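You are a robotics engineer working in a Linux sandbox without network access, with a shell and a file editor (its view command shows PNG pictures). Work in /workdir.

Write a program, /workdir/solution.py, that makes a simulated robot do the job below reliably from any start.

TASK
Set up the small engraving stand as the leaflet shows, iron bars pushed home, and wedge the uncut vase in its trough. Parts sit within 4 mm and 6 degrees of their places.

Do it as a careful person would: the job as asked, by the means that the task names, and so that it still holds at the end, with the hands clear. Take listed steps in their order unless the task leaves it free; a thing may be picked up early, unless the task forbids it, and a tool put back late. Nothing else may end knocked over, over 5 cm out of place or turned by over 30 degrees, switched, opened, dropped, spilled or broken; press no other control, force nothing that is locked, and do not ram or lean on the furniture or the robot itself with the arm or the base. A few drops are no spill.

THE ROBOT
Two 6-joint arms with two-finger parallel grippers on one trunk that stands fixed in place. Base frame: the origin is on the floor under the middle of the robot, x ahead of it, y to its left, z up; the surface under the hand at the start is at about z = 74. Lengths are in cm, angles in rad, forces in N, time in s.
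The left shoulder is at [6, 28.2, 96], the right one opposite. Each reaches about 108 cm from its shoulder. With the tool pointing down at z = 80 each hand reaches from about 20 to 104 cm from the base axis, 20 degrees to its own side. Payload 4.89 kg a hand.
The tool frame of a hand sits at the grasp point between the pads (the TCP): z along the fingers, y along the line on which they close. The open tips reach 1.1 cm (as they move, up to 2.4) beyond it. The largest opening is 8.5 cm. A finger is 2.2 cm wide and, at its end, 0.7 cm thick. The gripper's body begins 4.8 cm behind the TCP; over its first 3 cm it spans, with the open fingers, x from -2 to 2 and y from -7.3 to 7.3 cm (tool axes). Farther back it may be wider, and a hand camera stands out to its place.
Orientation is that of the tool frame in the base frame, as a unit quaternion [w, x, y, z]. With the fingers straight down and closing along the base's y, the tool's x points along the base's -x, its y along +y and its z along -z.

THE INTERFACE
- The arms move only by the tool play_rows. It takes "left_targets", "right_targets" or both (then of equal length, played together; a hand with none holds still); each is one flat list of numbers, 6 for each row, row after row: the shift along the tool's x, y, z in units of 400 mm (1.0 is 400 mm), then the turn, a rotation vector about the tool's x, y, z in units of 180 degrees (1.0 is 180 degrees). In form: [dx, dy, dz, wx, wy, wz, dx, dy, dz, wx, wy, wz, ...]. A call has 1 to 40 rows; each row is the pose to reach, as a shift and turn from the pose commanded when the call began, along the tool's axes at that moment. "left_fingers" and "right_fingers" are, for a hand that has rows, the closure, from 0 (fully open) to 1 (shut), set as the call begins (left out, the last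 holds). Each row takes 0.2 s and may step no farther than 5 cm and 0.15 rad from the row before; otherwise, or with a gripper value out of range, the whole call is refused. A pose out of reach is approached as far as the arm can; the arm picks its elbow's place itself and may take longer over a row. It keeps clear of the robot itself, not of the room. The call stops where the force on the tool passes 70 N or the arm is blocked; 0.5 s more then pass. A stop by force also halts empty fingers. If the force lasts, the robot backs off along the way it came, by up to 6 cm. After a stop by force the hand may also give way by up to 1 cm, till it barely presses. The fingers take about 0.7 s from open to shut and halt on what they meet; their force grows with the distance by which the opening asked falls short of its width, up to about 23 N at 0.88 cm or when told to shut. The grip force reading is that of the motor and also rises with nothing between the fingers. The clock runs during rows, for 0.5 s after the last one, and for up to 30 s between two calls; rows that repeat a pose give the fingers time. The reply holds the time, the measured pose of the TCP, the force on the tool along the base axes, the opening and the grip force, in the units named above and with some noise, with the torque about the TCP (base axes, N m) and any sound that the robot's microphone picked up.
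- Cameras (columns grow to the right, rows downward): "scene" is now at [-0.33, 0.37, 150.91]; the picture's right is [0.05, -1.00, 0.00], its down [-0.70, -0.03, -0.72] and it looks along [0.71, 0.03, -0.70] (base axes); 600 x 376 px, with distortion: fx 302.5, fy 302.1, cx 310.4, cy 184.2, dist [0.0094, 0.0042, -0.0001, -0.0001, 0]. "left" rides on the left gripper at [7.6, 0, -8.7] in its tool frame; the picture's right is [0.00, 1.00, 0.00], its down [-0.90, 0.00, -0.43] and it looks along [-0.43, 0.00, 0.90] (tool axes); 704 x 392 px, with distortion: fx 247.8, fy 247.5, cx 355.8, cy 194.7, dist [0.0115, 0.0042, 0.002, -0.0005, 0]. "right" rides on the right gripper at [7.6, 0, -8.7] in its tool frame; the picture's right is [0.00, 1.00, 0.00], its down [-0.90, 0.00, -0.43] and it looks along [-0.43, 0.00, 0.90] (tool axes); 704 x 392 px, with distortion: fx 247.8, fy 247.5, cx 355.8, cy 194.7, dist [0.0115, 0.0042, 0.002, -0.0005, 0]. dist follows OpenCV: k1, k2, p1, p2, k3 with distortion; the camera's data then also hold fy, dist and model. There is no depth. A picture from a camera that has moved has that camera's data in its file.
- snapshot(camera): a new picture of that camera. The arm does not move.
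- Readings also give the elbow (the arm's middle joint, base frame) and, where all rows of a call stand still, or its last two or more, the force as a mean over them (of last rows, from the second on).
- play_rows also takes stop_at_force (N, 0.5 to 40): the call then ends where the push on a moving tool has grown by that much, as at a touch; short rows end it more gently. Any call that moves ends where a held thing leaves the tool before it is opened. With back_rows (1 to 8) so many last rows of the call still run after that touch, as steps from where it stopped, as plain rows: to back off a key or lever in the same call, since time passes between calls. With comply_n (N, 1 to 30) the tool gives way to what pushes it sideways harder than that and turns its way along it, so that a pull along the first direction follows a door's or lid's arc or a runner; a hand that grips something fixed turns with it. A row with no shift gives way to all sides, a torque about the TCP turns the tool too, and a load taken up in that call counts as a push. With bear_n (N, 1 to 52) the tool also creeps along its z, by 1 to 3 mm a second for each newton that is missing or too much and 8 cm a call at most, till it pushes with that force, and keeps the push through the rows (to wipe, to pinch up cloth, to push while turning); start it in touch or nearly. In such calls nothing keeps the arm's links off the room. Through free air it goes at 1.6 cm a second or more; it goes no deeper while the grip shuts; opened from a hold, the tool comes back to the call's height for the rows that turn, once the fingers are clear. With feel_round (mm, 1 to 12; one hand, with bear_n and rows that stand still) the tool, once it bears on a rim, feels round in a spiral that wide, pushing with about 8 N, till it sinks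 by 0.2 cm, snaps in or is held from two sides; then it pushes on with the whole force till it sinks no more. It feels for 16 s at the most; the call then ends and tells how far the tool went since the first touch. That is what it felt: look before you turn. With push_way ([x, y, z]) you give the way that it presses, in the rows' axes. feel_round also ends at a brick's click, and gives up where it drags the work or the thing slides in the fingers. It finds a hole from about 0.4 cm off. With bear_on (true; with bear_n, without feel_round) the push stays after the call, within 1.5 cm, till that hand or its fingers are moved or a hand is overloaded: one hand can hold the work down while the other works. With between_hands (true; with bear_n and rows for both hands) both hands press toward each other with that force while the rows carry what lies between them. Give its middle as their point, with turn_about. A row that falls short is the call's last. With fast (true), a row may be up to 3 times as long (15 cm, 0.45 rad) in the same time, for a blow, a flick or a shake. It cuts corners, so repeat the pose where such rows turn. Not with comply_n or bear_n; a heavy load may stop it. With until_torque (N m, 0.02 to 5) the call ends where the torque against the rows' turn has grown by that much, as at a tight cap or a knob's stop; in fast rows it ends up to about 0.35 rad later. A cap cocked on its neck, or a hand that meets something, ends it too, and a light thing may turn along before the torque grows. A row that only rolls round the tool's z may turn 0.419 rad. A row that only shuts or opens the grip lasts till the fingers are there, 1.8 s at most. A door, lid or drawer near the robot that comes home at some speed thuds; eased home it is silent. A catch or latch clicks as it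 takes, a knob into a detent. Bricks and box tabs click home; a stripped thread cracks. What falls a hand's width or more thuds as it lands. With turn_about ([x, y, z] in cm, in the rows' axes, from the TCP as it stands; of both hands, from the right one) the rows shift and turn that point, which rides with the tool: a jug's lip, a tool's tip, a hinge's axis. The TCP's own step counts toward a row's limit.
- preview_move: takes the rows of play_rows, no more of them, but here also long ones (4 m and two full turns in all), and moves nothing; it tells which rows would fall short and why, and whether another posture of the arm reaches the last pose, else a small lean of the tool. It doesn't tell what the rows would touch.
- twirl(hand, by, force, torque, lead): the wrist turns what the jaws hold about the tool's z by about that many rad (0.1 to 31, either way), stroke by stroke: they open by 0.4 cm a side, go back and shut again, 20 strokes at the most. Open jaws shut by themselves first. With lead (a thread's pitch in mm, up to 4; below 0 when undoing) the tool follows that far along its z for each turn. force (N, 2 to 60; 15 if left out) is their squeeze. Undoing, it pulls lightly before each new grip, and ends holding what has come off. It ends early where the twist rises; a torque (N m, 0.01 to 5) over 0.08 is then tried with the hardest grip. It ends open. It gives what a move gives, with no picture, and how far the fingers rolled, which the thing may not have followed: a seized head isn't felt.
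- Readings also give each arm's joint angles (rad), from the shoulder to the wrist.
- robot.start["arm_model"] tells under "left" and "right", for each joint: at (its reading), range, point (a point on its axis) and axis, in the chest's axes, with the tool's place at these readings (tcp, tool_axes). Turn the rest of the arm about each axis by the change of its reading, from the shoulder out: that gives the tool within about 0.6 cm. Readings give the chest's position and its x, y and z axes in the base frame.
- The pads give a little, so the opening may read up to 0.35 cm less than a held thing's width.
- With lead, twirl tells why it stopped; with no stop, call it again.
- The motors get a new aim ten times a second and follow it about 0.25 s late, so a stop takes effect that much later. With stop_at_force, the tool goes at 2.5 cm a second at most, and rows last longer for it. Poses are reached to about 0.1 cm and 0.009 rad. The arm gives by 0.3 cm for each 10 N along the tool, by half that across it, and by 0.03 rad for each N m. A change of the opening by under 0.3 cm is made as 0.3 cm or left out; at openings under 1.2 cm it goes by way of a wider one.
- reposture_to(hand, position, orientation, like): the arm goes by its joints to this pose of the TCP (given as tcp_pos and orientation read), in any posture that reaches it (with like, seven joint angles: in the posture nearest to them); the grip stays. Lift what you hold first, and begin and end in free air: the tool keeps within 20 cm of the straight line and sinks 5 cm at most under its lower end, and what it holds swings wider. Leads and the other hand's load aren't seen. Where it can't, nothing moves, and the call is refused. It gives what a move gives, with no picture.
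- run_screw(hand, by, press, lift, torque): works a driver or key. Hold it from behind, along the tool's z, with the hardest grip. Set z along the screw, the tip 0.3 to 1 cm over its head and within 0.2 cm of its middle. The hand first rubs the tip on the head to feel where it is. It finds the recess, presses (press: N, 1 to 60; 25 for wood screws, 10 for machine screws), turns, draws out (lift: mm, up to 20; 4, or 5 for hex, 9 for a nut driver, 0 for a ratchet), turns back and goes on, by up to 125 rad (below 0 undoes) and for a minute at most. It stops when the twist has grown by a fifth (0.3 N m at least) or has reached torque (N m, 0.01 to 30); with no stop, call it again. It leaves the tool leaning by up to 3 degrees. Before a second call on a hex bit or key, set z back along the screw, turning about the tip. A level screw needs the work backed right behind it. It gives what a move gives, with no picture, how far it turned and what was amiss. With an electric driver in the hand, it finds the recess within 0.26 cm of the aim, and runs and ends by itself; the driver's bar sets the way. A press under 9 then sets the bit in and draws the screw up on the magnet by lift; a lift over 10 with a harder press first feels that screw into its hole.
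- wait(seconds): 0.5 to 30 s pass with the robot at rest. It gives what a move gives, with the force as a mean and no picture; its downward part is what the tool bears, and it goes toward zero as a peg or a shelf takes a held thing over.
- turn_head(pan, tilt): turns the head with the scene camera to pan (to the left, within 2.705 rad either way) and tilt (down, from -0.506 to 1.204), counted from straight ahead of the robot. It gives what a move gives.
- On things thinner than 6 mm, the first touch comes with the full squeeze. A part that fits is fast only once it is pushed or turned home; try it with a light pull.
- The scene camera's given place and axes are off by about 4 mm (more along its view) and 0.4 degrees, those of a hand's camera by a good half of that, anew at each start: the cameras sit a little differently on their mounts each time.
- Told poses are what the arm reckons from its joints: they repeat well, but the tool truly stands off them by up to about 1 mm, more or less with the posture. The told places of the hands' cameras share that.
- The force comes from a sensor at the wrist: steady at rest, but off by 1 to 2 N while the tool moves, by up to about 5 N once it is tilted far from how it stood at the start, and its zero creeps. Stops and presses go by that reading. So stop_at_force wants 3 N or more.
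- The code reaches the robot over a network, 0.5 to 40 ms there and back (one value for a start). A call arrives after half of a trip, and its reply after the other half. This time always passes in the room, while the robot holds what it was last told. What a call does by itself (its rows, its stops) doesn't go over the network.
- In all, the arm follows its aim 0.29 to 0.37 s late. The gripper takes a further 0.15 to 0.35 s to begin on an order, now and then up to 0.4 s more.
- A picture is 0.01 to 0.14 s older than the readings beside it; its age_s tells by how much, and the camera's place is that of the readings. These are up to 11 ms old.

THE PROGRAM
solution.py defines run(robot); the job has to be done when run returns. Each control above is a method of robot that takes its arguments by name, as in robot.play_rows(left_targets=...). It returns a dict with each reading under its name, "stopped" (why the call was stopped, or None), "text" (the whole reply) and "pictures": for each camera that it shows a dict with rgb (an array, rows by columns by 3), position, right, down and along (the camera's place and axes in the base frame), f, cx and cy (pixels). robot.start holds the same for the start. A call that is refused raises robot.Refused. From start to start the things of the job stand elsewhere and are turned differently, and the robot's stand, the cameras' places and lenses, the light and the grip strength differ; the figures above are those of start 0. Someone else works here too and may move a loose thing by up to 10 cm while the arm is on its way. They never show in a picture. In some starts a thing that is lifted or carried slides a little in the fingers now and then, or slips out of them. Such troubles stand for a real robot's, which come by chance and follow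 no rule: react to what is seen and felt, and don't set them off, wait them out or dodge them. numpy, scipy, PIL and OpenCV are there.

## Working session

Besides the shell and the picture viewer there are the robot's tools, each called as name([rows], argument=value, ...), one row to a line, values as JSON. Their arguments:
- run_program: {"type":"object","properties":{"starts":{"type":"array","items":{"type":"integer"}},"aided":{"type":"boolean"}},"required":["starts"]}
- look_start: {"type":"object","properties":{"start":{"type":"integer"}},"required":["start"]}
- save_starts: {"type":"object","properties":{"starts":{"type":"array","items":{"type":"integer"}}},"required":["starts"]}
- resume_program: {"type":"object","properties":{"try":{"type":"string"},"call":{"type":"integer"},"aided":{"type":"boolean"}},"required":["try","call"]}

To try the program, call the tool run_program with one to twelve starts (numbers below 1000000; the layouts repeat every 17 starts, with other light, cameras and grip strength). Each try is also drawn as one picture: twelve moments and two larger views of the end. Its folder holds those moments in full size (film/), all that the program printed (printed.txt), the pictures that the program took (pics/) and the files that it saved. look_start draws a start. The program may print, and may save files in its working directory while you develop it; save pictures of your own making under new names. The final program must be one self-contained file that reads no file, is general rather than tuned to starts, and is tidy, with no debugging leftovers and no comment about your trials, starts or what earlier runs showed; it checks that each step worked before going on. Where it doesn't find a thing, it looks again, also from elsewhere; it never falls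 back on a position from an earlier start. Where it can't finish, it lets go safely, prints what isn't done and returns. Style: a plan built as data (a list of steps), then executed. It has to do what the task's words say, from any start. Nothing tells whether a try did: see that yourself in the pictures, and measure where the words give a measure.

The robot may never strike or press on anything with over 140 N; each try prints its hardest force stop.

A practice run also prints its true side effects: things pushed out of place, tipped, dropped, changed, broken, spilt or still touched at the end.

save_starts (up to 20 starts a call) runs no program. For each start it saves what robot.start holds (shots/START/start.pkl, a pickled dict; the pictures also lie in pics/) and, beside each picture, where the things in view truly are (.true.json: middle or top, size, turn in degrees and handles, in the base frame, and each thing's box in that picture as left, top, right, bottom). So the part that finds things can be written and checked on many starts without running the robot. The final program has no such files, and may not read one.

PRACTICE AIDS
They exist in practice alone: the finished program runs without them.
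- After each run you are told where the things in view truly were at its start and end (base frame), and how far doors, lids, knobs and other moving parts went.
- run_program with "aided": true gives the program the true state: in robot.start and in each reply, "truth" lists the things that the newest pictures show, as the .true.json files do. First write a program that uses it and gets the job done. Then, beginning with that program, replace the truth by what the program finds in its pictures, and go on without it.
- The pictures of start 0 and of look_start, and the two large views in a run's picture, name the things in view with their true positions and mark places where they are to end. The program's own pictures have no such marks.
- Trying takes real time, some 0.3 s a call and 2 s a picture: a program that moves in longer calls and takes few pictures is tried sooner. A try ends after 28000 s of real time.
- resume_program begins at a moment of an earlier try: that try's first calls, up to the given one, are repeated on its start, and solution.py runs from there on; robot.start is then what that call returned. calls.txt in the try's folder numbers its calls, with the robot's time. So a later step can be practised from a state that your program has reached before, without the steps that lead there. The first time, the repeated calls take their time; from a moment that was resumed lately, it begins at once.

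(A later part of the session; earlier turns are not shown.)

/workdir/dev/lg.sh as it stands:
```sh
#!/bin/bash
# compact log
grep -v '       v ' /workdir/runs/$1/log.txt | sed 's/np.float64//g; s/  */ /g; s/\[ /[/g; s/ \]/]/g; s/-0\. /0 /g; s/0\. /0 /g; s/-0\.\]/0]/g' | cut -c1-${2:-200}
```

resume_program(try="026_start102", call=606, aided=true)

```text
start 102: the program ran to its end; ended at 2605 s after 292 calls; force stops 0; side effects: none; picture: runs/029_start102/film.png
truly, at the start (base frame, cm): stand leg middle [91.7, 11.6, 79.6], turned -1.0 degrees; stand leg middle [63.7, 12.0, 79.6], turned 122.0 degrees; stand leg middle [83.0, 19.3, 79.6], turned 101.0 degrees; stand leg middle [76.2, 23.0, 79.6], turned 86.0 degrees; cross bearer middle [63.5, 20.3, 76.7], turned -63.0 degrees; cross bearer middle [64.2, -10.6, 76.7], turned 56.0 degrees; trough plank middle [72.5, -26.1, 76.1], turned -4.0 degrees; iron bar middle [65.1, 41.5, 74.7], turned -72.0 degrees; iron bar middle [67.9, 31.4, 76.0], turned -90.0 degrees; cleat middle [90.7, 3.4, 77.3], turned 145.0 degrees; uncut vase middle [72.5, -34.5, 77.9], turned -90.0 degrees; wedge middle [91.0, -6.8, 75.4], turned 15.0 degrees
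truly, at the end (base frame, cm): stand leg middle [81.0, -3.5, 80.8], turned 0.0 degrees; stand leg middle [81.0, 13.5, 80.8], turned 91.0 degrees; stand leg middle [72.0, 13.5, 80.8], turned -180.0 degrees; stand leg middle [72.0, -3.5, 80.8], turned 90.0 degrees; cross bearer middle [76.5, 13.5, 87.5], turned -89.0 degrees; cross bearer middle [76.5, -3.5, 87.5], turned 90.0 degrees; trough plank middle [76.5, 4.9, 89.3], turned 90.0 degrees; iron bar middle [74.5, -3.6, 88.8], turned -90.0 degrees; iron bar middle [74.5, 13.4, 88.8], turned -89.0 degrees; cleat middle [76.5, 18.5, 92.9], turned 90.0 degrees; uncut vase middle [76.5, 5.1, 93.6], turned 180.0 degrees; wedge middle [94.0, -8.8, 75.4], turned 12.0 degrees
Trouble: no leg is to be seen
Trouble: no leg is to be seen
Trouble: no leg is to be seen
Trouble: no leg is to be seen
Trouble: no leg is to be seen
Trouble: no leg is to be seen
Trouble: no leg is to be seen
Trouble: no leg is to be seen
Trouble: no grip on the leg suits
Not done: rear left leg, rear right leg, front left leg, front right leg, left bearer, right bearer, plank, left bar, right bar, cleat, vase, wedge
```

resume_program(try="026_start106", call=344, aided=true)

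```text
start 106: the program ran to its end; ended at 1915 s after 423 calls; force stops 0; side effects: none; picture: runs/030_start106/film.png
truly, at the start (base frame, cm): stand leg middle [47.9, 15.2, 79.6], turned 179.0 degrees; stand leg middle [73.5, 18.5, 79.6], turned -56.0 degrees; stand leg middle [58.8, 52.5, 79.6], turned 13.0 degrees; stand leg middle [54.2, 35.7, 80.1], turned 48.0 degrees; cross bearer middle [75.2, -2.4, 76.7], turned -36.0 degrees; cross bearer middle [48.5, -0.4, 76.7], turned -4.0 degrees; trough plank middle [65.7, -24.1, 76.1], turned 9.0 degrees; iron bar middle [42.6, 8.5, 74.7], turned 174.0 degrees; iron bar middle [42.6, 37.7, 74.7], turned 16.0 degrees; cleat middle [51.2, -45.2, 77.3], turned 40.0 degrees; uncut vase middle [57.5, -34.5, 77.9], turned -90.0 degrees; wedge middle [44.2, -20.0, 75.4], turned -63.0 degrees
truly, at the end (base frame, cm): 
Trouble: the leg is not where it was
Trouble: the leg is not where it was
Trouble: the leg is not where it was
Trouble: the leg is not where it was
Trouble: the leg is not where it was
Trouble: the leg is not where it was
Trouble: the leg is not where it was
Trouble: the leg is not where it was
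Trouble: the leg is not where it was
Trouble: the leg is not where it was
Trouble: the leg is not where it was
Not done: front left leg, left bearer, right bearer, plank, left bar, right bar, cleat, vase, wedge
```

```bash
cd /workdir
dev/lg.sh 030_start106 220 | head -50; echo; dev/lg.sh 029_start102 220 | head -30; ls runs/030_start106 | head -30
```

```text
[16 882|50] in place rear left leg [-0.02 0.04 0.07] [0.4 0.1 -0.4]
[16 882|51] shown leg 0.80 0.24 
[16 882|51] in place rear right leg [0.01 0.03 0.05] [-0.2 0.1 0.5]
[16 882|51] shown leg 0.88 0.34 
[16 882|51] in place front right leg [-0.02 0.03 0.03] [0 -0.1 -0.3]
[16 882|51] shown leg 0.89 0.37 
[16 882|52] in place right bearer [0.01 0.05 0.18] [1. -0.5 -0.4]
[16 882|52] shown bearer 0.51 0.08 
[16 882|52] survey 15 base [61.48 5.06 73.97] [('plank', ''), ('vase', ''), ('wedge', ''), ('bearer', ''), ('leg', ''), ('bar', ''), ('bar', '')]
[16 882|56] front left leg right cost 1.3 from [51.2 -44.8 79.6] tilt 10 -> 10 w 2.8 open 4.8 at [-0.2 0 0.]
[17 916|56] hover leg moved 0.63
[17 916|56] shown leg 0.47 0.17 
[17 916|56] TROUBLE Trouble('the leg is not where it was') 
[32 976|58] shown plank 0.93 0.66 
[32 976|58] shown vase 0.66 0.37 
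[32 976|59] shown wedge 0.90 0.65 
[32 976|59] shown bearer 0.82 0.58 
[32 976|60] shown bar 0.77 0.50 
[32 976|60] shown bar 0.73 0.44 
[32 976|82] in place front right leg [-0.01 0.02 0.03] [0.1 0.1 0.3]
[32 976|82] shown leg 0.89 0.38 
[32 976|83] in place rear right leg [0 0.02 0.03] [0.1 0.2 1.2]
[32 976|83] shown leg 0.89 0.35 
[32 976|83] in place rear left leg [-0.04 0.1 0.03] [-0.3 -0.3 -0.7]
[32 976|83] shown leg 0.83 0.35 
[32 976|83] survey 15 base [61.49 5.06 73.96] [('plank', ''), ('vase', ''), ('wedge', ''), ('bearer', ''), ('bar', ''), ('bar', ''), ('bearer', ''), ('leg', '')]
[32 976|87] foresee bearer inf 4.623847433347887 True
[32 976|87] front left leg by table bearer left cost 4.6 from [61.5 13.5 87.5] tilt 0 -> 0 w 3.2 open 5.2 at [0 0 -1.8]
[33 1010|87] hover bearer moved 0.09
[33 1010|87] shown bearer 0.89 0.45 
[33 1018|87] gripped gap 3.19 of 3.20 [0.07 -0.02 -0.01] [0 -0.2 1.9 0.11 0.16 -0.01] False
[33 1030|88] watch True [-2.6 -15.85 22.85]
[35 1030|88] sight 1 [-0.02 0.06 -0.02] [-0.4 0.3 -0.5] []
[35 1030|88] shown bearer 0.82 0.58 
[35 1037|88] opened [0.2 -0.5 -0.1 0.09 0.02 0.]
[37 1042|88] shown bearer 0.86 0.58 
[37 1053|91] front left leg right cost 1.3 from [50.8 -44.7 79.6] tilt 0 -> 0 w 2.8 open 4.8 at [0 0 0.5]
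[38 1059|91] hover leg moved 0.78
[38 1059|91] shown leg 0.58 0.24 
[38 1059|91] TROUBLE Trouble('the leg is not where it was') 
[53 1122|93] shown plank 0.92 0.60 
[53 1122|93] shown vase 0.65 0.37 
[53 1122|94] shown wedge 0.89 0.60 
[53 1122|94] shown bearer 0.79 0.52 
[53 1122|95] shown bar 0.75 0.53 
[53 1122|95] shown bar 0.73 0.43 
[53 1122|96] shown bearer 0.83 0.56 
[53 1122|113] in place front right leg [-0.01 0.02 0.03] [0.1 -0.1 -0.1]
[53 1122|113] shown leg 0.88 0.37 
[53 1122|113] in place rear right leg [0 0.03 0.04] [0 0.3 1.]

[16 1867|88] in place rear left leg [0 0.02 0.13] [1.6 1.4 1.]
[16 1867|88] shown leg 0.67 0.13 err[0.04 0.1 0.13]
[16 1867|88] in place rear right leg [-0.03 -0.07 0.01] [0.8 -0.2 1.4]
[16 1867|88] shown leg 0.69 0.15 err[0.04 0 0.]
[16 1867|89] in place front left leg [-0.06 -0.02 -0.06] [0.6 -0.4 0.6]
[16 1867|89] shown leg 0.65 0.15 err[-0.03 0.03 -0.06]
[16 1867|89] in place front right leg [-0.01 0.01 -0.05] [-0.4 0 0.5]
[16 1867|89] shown leg 0.67 0.15 err[0.06 0.06 -0.05]
[16 1867|89] survey 15 base [76.55 5.06 73.99] [('wedge', 'err[0.08 0.02 0.]')]
[16 1867|104] foresee wedge inf 9.096040171357409 True
[16 1867|104] TROUBLE Trouble('no leg is to be seen') 
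[31 1958|106] shown wedge 0.73 0.48 err[0.05 0.03 0.]
[31 1958|186] in place rear left leg [0.01 0.08 -0.08] [-1.1 0.2 1.5]
[31 1958|186] shown leg 0.68 0.14 err[0.05 0.14 -0.09]
[31 1958|186] in place rear right leg [0.05 0 -0.05] [0.2 1.2 -0.2]
[31 1958|186] shown leg 0.67 0.14 err[0.1 0.06 -0.06]
[31 1958|187] in place front left leg [-0.06 -0.07 -0.02] [0.6 -0.6 0.5]
[31 1958|187] shown leg 0.68 0.16 err[-0.03 -0.02 -0.03]
[31 1958|187] in place front right leg [-0.01 -0.02 -0.06] [0.2 -0.1 0.6]
[31 1958|187] shown leg 0.71 0.17 err[0.05 0.03 -0.07]
[31 1958|187] survey 15 base [76.55 5.06 73.99] [('wedge', 'err[0.05 0.03 0.]')]
[31 1958|187] TROUBLE Trouble('no leg is to be seen') 
[46 2050|189] shown wedge 0.78 0.52 err[0.08 0.04 0.]
[46 2050|269] in place rear left leg [0.01 0.04 0.03] [0.6 0.7 -0.2]
[46 2050|269] shown leg 0.63 0.14 err[0.05 0.1 0.02]
[46 2050|269] in place rear right leg [0.01 -0.01 -0.05] [0.5 0.2 -0.5]
[46 2050|269] shown leg 0.65 0.15 err[0.07 0.06 -0.07]
[46 2050|269] in place front left leg [-0.02 0.01 0.] [-0.4 0.1 0.6]
[46 2050|269] shown leg 0.66 0.16 err[0.02 0.06 -0.01]
[46 2050|269] in place front right leg [0 -0.04 -0.03] [0.5 -0.2 1.2]
calls.txt
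d016_survey.pkl
d017_hover.pkl
d032_survey.pkl
d033_hover.pkl
d035_sight.pkl
d038_hover.pkl
d053_survey.pkl
d054_hover.pkl
d069_survey.pkl
d070_hover.pkl
d085_survey.pkl
d086_hover.pkl
d101_survey.pkl
d102_hover.pkl
d117_survey.pkl
d118_hover.pkl
d133_survey.pkl
d134_hover.pkl
d149_survey.pkl
d150_hover.pkl
d165_survey.pkl
d166_hover.pkl
d181_survey.pkl
d182_hover.pkl
film
film.png
log.txt
pics
printed.txt
```

```bash
cd /workdir && sed -n '/    def survey/,$p' src/h_job.py
```

```text
    def survey(self):
        """Looks the whole table over, checks the known parts and seeks the others. Each survey looks from other places."""
        self.park_both()
        if not self.base:
            self.find_base()
        first, swing = not self.bodies, (0, 1, -1)[self.surveys % 3]
        unseen = [Body("leaflet", self.base.pose @ shift(30), "fixed")] * first
        self.surveys, self.bodies = self.surveys + 1, self.bodies + unseen
        views = self.round_views([(self.base.position + (x + 3 * swing, y + 5 * swing, 40), heading)
                                  for x, y, heading in ROUNDS])
        if first:
            self.bodies = []
            self.learn_room(views)
        self.review(views, 13 if first else 26)
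        if first:
            flat, leaning = freedom(0.5, 0.02, 0.05, 5), freedom(0.5, 0.5, 5, 5)
            freedoms = {body: flat if body is self.base or settle(body, self.bodies) else leaning
                        for body in [self.base] + self.loose() if not isinstance(body.shape, Lathed)}
            adjust(freedoms, views, self.bodies, (1.2, 0.8), calibrate=True)
            for body in self.bodies:
                if body.kind in FIXTURES:
                    body.pose = self.base.pose
        LOG("survey", len(views), "base", self.base.position, [(b.kind, ERR(b)) for b in self.loose()])  #D
        DUMP("survey", self, views)  #D

    def missing(self, kind):
        return PARTS[kind] - sum(body.kind == kind for body in self.bodies)

    def seek(self, views, height):
        """Seeks the missing parts up to some height over the table: twice as they would rest, then in any pose."""
        low, high = self.base.position + (-23, -62, -0.4), self.base.position + (36, 62, height)
        for turns in (None, None, ANY_TURNS):
            for kind in filter(self.missing, PARTS):
                self.bodies += search(kind, self.missing(kind), views, self.bodies, low, high, turns=turns)

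    def review(self, views, height):
        """Checks the known parts against the views, forgets those that are no longer there, and seeks the missing."""
        for body in self.loose():
            refine(body, views, self.bodies, 0.5)
            if not shown(body, views, self.bodies):
                self.bodies.remove(body)
        self.seek(views, height)
        laden, proven, count = {name for step in self.plan if step.part for name in step.on}, set(), len(self.bodies)
        for step in reversed(self.plan):
            if step.part and step.name in proven:
                step.part.pose = self.base.pose @ step.seat
            elif step.part:
                self.in_place(step, views, step.name in laden)
            if step.part and (step.slides or self.standing_out(step) < HOME):
                proven.update(step.on)
        if len(self.bodies) < count:
            self.seek(views, height)
        for step in self.plan:
            if not step.part and step.begun and all(self.steps[name].part for name in step.on):
                self.adopt(step, views)

    def adopt(self, step, views):
        """Checks whether a part that was lost has come to rest in the step's seat."""
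        bodies = self.bodies
        near = [body for body in self.loose(step.kind) if apart(body.pose, self.seat(step))[0] < body.shape.radius + 2]
        if near or self.missing(step.kind):
            self.bodies = [body for body in bodies if body not in near[:1]]
            if not self.in_place(step, views):
                self.bodies = bodies

    def in_place(self, step, views, laden=False):
        """Looks whether a part is in the step's seat; one that slides or is laden may stand out. One near by is loose."""
        seat, others = self.seat(step), [body for body in self.bodies if body is not step.part]
        way, tilt = self.way_in(step), 15 / SHAPES[step.kind].radius
        outs, basis = np.arange(0, 2.1 if laden else 0.1, 0.4), freedom(0.3, 0.5, tilt, tilt)
        if step.slides:
            least = max(self.standing_out(step) - 1.2, 0) if step.part and not step.pushes else 0
            outs = np.arange(least, self.standing_out(step) + 2.5 if step.part else 12, 0.4)
            basis = np.c_[freedom(0.06, 0.06, 0.6, 0.6)[:, 1:], np.r_[0.4 * way, 0, 0, 0]]
        rivals = [Body(step.kind, moved(seat, -out * way), "seated" if step.slides else "loose") for out in outs]
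        seen = max(rivals, key=lambda rival: marks(rival, views, others))
        snap(seen, basis, views, others)
        adjust({self.base: freedom(0.01, 0.01, 0.01, 0.01), seen: basis}, views, others + [seen], slack=0.07)
        offset = difference(seen.pose, seat)[:3]
        LOG("   in place", step.name, offset, np.degrees(difference(seen.pose, seat)[3:]).round(1))  #D
        step.part, self.bodies = None, others
        if shown(seen, views, others):
            self.bodies = others + [seen]
            if not step.slides and np.linalg.norm(offset) < 0.33 and gap_between(seen.shape, seen.pose, seat) < 0.8:
                step.part, seen.state, seen.pose = seen, "seated", seat
            elif step.slides or (laden and np.linalg.norm(offset[:2]) < 1):
                step.part, seen.state, seen.pose = seen, "seated", moved(seat, min(offset @ way, 0) * way)
        return step.part is not None
```

```bash
cd /workdir && ls && wc -l src/*.py && cat dev/build.py && cat dev/x_res.py
```

```text
dev
pics
runs
shots
solution.py
src
start0
   176 src/a_geometry.py
   193 src/b_shapes.py
   325 src/c_views.py
   158 src/d_arms.py
   228 src/e_finding.py
   241 src/f_planning.py
   132 src/g_rig.py
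   233 src/h_job.py
   416 src/i_work.py
  2102 total
import sys,glob,re
s=''.join(open(f).read() for f in sorted(glob.glob('/workdir/src/[a-y]_*.py')))
if 'final' in sys.argv: s=''.join(l for l in s.splitlines(True) if not l.rstrip().endswith('#D'))
else:
    s+='\n'+open('/workdir/dev/hooks.py').read()
    for f in sys.argv[1:]: s+='\n'+open(f).read()
open('/workdir/solution.py','w').write(s); compile(s,'solution.py','exec'); print(len(s.splitlines()),'lines')
# resume helper: take whatever is seated as done, and stop after a few rounds
_mp=make_plan
def make_plan():
    p=_mp()
    for s in p: s.begun=True
    return p
_run=run
def run(robot):
    robot.start['pictures']={c:robot.snapshot(camera=c)['pictures'][c] for c in('left','right','scene')}
    _run(robot)
```

```bash
cd /workdir && cat src/h_job.py
```

```text
# ---------------------------------------------------------------- the plan


@dataclass(eq=False)
class Step:
    """Puts a part of some kind at its seat, given in the base board's frame.

    The part comes along the offsets in lead, tipped by slant degrees, and rests on the parts of the steps named in on.
    It is let go short of its seat; one that slides is then pushed home.
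    """
    name: str
    kind: str
    seat: np.ndarray
    lead: tuple
    on: tuple = ()
    short: float = 0.03
    slant: float = 0.0
    slides: bool = False
    begun: bool = False
    pushes: int = 0
    part: Body = None


def make_plan():
    sides, ends = {"left": 8.5, "right": -8.5}, {"rear": 4.5, "front": -4.5}
    across, lying = turn(Z, 90), turn(X, 90)
    return [
        *[Step(f"{end} {side} leg", "leg", shift(x, y, 6.8), [(0, 0, 3.2)])
          for end, x in ends.items() for side, y in sides.items()],
        *[Step(f"{side} bearer", "bearer", shift(0, y, 13.5) @ across, [(0, 0, 3.2)], [f"{end} {side} leg" for end in ends])
          for side, y in sides.items()],
        Step("plank", "plank", shift(0, 0, 15.3) @ across, [(0, 0, 4.6)], ["left bearer", "right bearer"]),
        *[Step(f"{side} bar", "bar", shift(-2.0, y, 14.8) @ across @ lying, [(-10.6, 0, 0)], [f"{side} bearer"],
               short=3.9, slides=True) for side, y in sides.items()],
        Step("cleat", "cleat", shift(0, 13.6, 18.9) @ across, [(0, 0, 3.4)], ["plank"], short=0.1),
        Step("vase", "vase", shift(0, 0.15, 19.6) @ lying, [(0, -0.7, 7.4), (0, -0.7, 0.55), (0, 0, 0.55)], ["plank"],
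             short=0.15, slant=-2.5),
        Step("wedge", "wedge", shift(0, -13.25, 20.0) @ across, [(0, -1.2, 3.8), (0, 0, 2.8)], ["plank"]),
    ]


# ---------------------------------------------------------------- keeping track of the parts

HOME = 0.22
PARTS = {"plank": 1, "vase": 1, "wedge": 1, "bearer": 2, "leg": 4, "cleat": 1, "bar": 2}
# Places of a hand camera over the table, about the base board, with the headings of the hand.
ROUNDS = [(-20, 42, 0), (-20, 21, 0), (-20, 0, 0), (-20, -21, 0), (-20, -42, 0), (2, 34, 0), (2, 11, 0), (2, -11, 0),
          (2, -34, 0), (12, 30, -110), (12, -30, 110), (-8, 6, 90), (-8, -6, -90), (14, 8, -150), (14, -8, 150)]


def shown(body, views, bodies):
    """Whether the views show the body where it is thought to be."""
    others = [b for b in bodies if b is not body]
    support = coverage(body, views, [view.render(others) for view in views])[0]
    edges = agreement(body, views, others)[0]
    LOG("   shown", body.kind, "%.2f %.2f" % (support, edges), ERR(body))  #D
    if flipped(body, views, others, 1) is not None: LOG("   FLIPPED", body.kind)  #D
    return convincing(support, edges) and flipped(body, views, others, 1) is None


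class Lookout(Rig):
    """A rig that keeps track of the parts."""

    def __init__(self, robot, plan):
        super().__init__(robot)
        self.plan, self.steps, self.surveys = plan, {step.name: step for step in plan}, 0

    def loose(self, kind=None):
        return [body for body in self.bodies if body.state == "loose" and kind in (None, body.kind)]

    def seat(self, step):
        """Where a step's part belongs; on a single other part, it goes by where that one is."""
        if len(step.on) == 1 and self.steps[step.on[0]].part:
            support = self.steps[step.on[0]]
            return support.part.pose @ inverse(support.seat) @ step.seat
        return self.base.pose @ step.seat

    def way_in(self, step):
        return -self.base.pose[:3, :3] @ unit(np.array(step.lead[-1], float))

    def standing_out(self, step):
        """How far a seated part is from home."""
        return (self.seat(step)[:3, 3] - step.part.position) @ self.way_in(step)

    def round_views(self, stations):
        """Pictures of the table from above, each by the hand that gets nearest to its station."""
        variants = grid([0, 4, 8, 12, 16], [0, 10, 20], [0, 20, -20, 40, -40]).reshape(-1, 3)
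        back, tilt, swing = variants.T
        tours, views = {hand: [] for hand in self.hands}, []
        for eye, heading in stations:
            choices = []
            for hand in self.hands:
                inward = unit((hand.shoulder - eye) * (1, 1, 0)) if eye[1] > hand.shoulder[1] - 12 else Y
                turns = turn(Z, heading + swing) @ turn(Y, -tilt) @ POINTING_DOWN
                tools = moved(turns, eye + back[:, None] * inward - turns[:, :3, :3] @ hand.camera_place[:3, 3])
                costs = back + tilt / 5 + np.abs(swing) / 10 + 3 * (eye[1] * hand.shoulder[1] <= 0)
                clear = self.space(hand).first_clear(tools, costs)
                choices += [(cost, hand, tool) for cost, tool in itertools.islice(clear, 1)]
            if choices:
                _, hand, tool = min(choices, key=lambda choice: choice[0])
                tours[hand].append(tool)
        for hand, tour in tours.items():
            while tour:
                tour.sort(key=lambda tool: apart(hand.pose, tool)[0] + 15 * abs(hand.joints(tool)[5] - hand.angles[5]))
                if self.visit(hand, [tour.pop(0)]):
                    views.append(self.look(hand.camera))
            self.park(hand)
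        return views

    def find_base(self):
        """Finds the base board roughly: with the head's camera, turning the head if need be, or else with the hands'."""
        turns = resting_turns(SHAPES["base"], (-30, 30))
        for pan in (None, 0.3, -0.3, "hands"):
            if pan == "hands":
                views = self.round_views([(np.array([52, y, 122.0]), 0) for y in (30, 10, -10, -30)])
            else:
                if pan:
                    self.robot.turn_head(pan=pan, tilt=0.8)
                views = [self.look(self.head)]
            balance(views, (72, 0))
            for base in search("base", 1, views, [], (40, -40, TABLE), (100, 30, TABLE + 4), 0.6, turns):
                self.base, base.state = base, "fixed"
                return
        raise Trouble("the base board is not to be seen")

    def learn_room(self, views):
        """Finds the base board and what is fixed around it, and learns how the hand cameras sit."""
        middle, turns = self.base.position, resting_turns(SHAPES["base"], (-30, 30))
        balance(views, middle)
        found = search("base", 1, views, [], middle - (22, 28, 0), middle + (22, 28, 4), 0.5, turns)
        if not found:
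            raise Trouble("the base board is not to be seen from above")
        self.base.pose = found[0].pose
        adjust({self.base: freedom(1, 0.02, 0.02, 2)}, views, [self.base], (4, 3, 2, 1.2), calibrate=True)
        for view in views:
            view.refresh()
        self.bodies = [self.base] + [Body(kind, self.base.pose, "fixed") for kind in FIXTURES]
        middle = self.base.position
        for leaflet in search("leaflet", 1, views, self.bodies, middle + (5, -45, -1), middle + (50, 45, 29), 1.0,
                              resting_turns(SHAPES["leaflet"], (-30, 30))):
            leaflet.state = "fixed"
            self.bodies.append(leaflet)

    def survey(self):
        """Looks the whole table over, checks the known parts and seeks the others. Each survey looks from other places."""
        self.park_both()
        if not self.base:
            self.find_base()
        first, swing = not self.bodies, (0, 1, -1)[self.surveys % 3]
        unseen = [Body("leaflet", self.base.pose @ shift(30), "fixed")] * first
        self.surveys, self.bodies = self.surveys + 1, self.bodies + unseen
        views = self.round_views([(self.base.position + (x + 3 * swing, y + 5 * swing, 40), heading)
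                                  for x, y, heading in ROUNDS])
        if first:
            self.bodies = []
            self.learn_room(views)
        self.review(views, 13 if first else 26)
        if first:
            flat, leaning = freedom(0.5, 0.02, 0.05, 5), freedom(0.5, 0.5, 5, 5)
            freedoms = {body: flat if body is self.base or settle(body, self.bodies) else leaning
                        for body in [self.base] + self.loose() if not isinstance(body.shape, Lathed)}
            adjust(freedoms, views, self.bodies, (1.2, 0.8), calibrate=True)
            for body in self.bodies:
                if body.kind in FIXTURES:
                    body.pose = self.base.pose
        LOG("survey", len(views), "base", self.base.position, [(b.kind, ERR(b)) for b in self.loose()])  #D
        DUMP("survey", self, views)  #D

    def missing(self, kind):
        return PARTS[kind] - sum(body.kind == kind for body in self.bodies)

    def seek(self, views, height):
        """Seeks the missing parts up to some height over the table: twice as they would rest, then in any pose."""
        low, high = self.base.position + (-23, -62, -0.4), self.base.position + (36, 62, height)
        for turns in (None, None, ANY_TURNS):
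            for kind in filter(self.missing, PARTS):
                self.bodies += search(kind, self.missing(kind), views, self.bodies, low, high, turns=turns)

    def review(self, views, height):
        """Checks the known parts against the views, forgets those that are no longer there, and seeks the missing."""
        for body in self.loose():
            refine(body, views, self.bodies, 0.5)
            if not shown(body, views, self.bodies):
                self.bodies.remove(body)
        self.seek(views, height)
        laden, proven, count = {name for step in self.plan if step.part for name in step.on}, set(), len(self.bodies)
        for step in reversed(self.plan):
            if step.part and step.name in proven:
                step.part.pose = self.base.pose @ step.seat
            elif step.part:
                self.in_place(step, views, step.name in laden)
            if step.part and (step.slides or self.standing_out(step) < HOME):
                proven.update(step.on)
        if len(self.bodies) < count:
            self.seek(views, height)
        for step in self.plan:
            if not step.part and step.begun and all(self.steps[name].part for name in step.on):
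                self.adopt(step, views)

    def adopt(self, step, views):
        """Checks whether a part that was lost has come to rest in the step's seat."""
        bodies = self.bodies
        near = [body for body in self.loose(step.kind) if apart(body.pose, self.seat(step))[0] < body.shape.radius + 2]
        if near or self.missing(step.kind):
            self.bodies = [body for body in bodies if body not in near[:1]]
            if not self.in_place(step, views):
                self.bodies = bodies

    def in_place(self, step, views, laden=False):
        """Looks whether a part is in the step's seat; one that slides or is laden may stand out. One near by is loose."""
        seat, others = self.seat(step), [body for body in self.bodies if body is not step.part]
        way, tilt = self.way_in(step), 15 / SHAPES[step.kind].radius
        outs, basis = np.arange(0, 2.1 if laden else 0.1, 0.4), freedom(0.3, 0.5, tilt, tilt)
        if step.slides:
            least = max(self.standing_out(step) - 1.2, 0) if step.part and not step.pushes else 0
            outs = np.arange(least, self.standing_out(step) + 2.5 if step.part else 12, 0.4)
            basis = np.c_[freedom(0.06, 0.06, 0.6, 0.6)[:, 1:], np.r_[0.4 * way, 0, 0, 0]]
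        rivals = [Body(step.kind, moved(seat, -out * way), "seated" if step.slides else "loose") for out in outs]
        seen = max(rivals, key=lambda rival: marks(rival, views, others))
        snap(seen, basis, views, others)
        adjust({self.base: freedom(0.01, 0.01, 0.01, 0.01), seen: basis}, views, others + [seen], slack=0.07)
        offset = difference(seen.pose, seat)[:3]
        LOG("   in place", step.name, offset, np.degrees(difference(seen.pose, seat)[3:]).round(1))  #D
        step.part, self.bodies = None, others
        if shown(seen, views, others):
            self.bodies = others + [seen]
            if not step.slides and np.linalg.norm(offset) < 0.33 and gap_between(seen.shape, seen.pose, seat) < 0.8:
                step.part, seen.state, seen.pose = seen, "seated", seat
            elif step.slides or (laden and np.linalg.norm(offset[:2]) < 1):
                step.part, seen.state, seen.pose = seen, "seated", moved(seat, min(offset @ way, 0) * way)
        return step.part is not None
```

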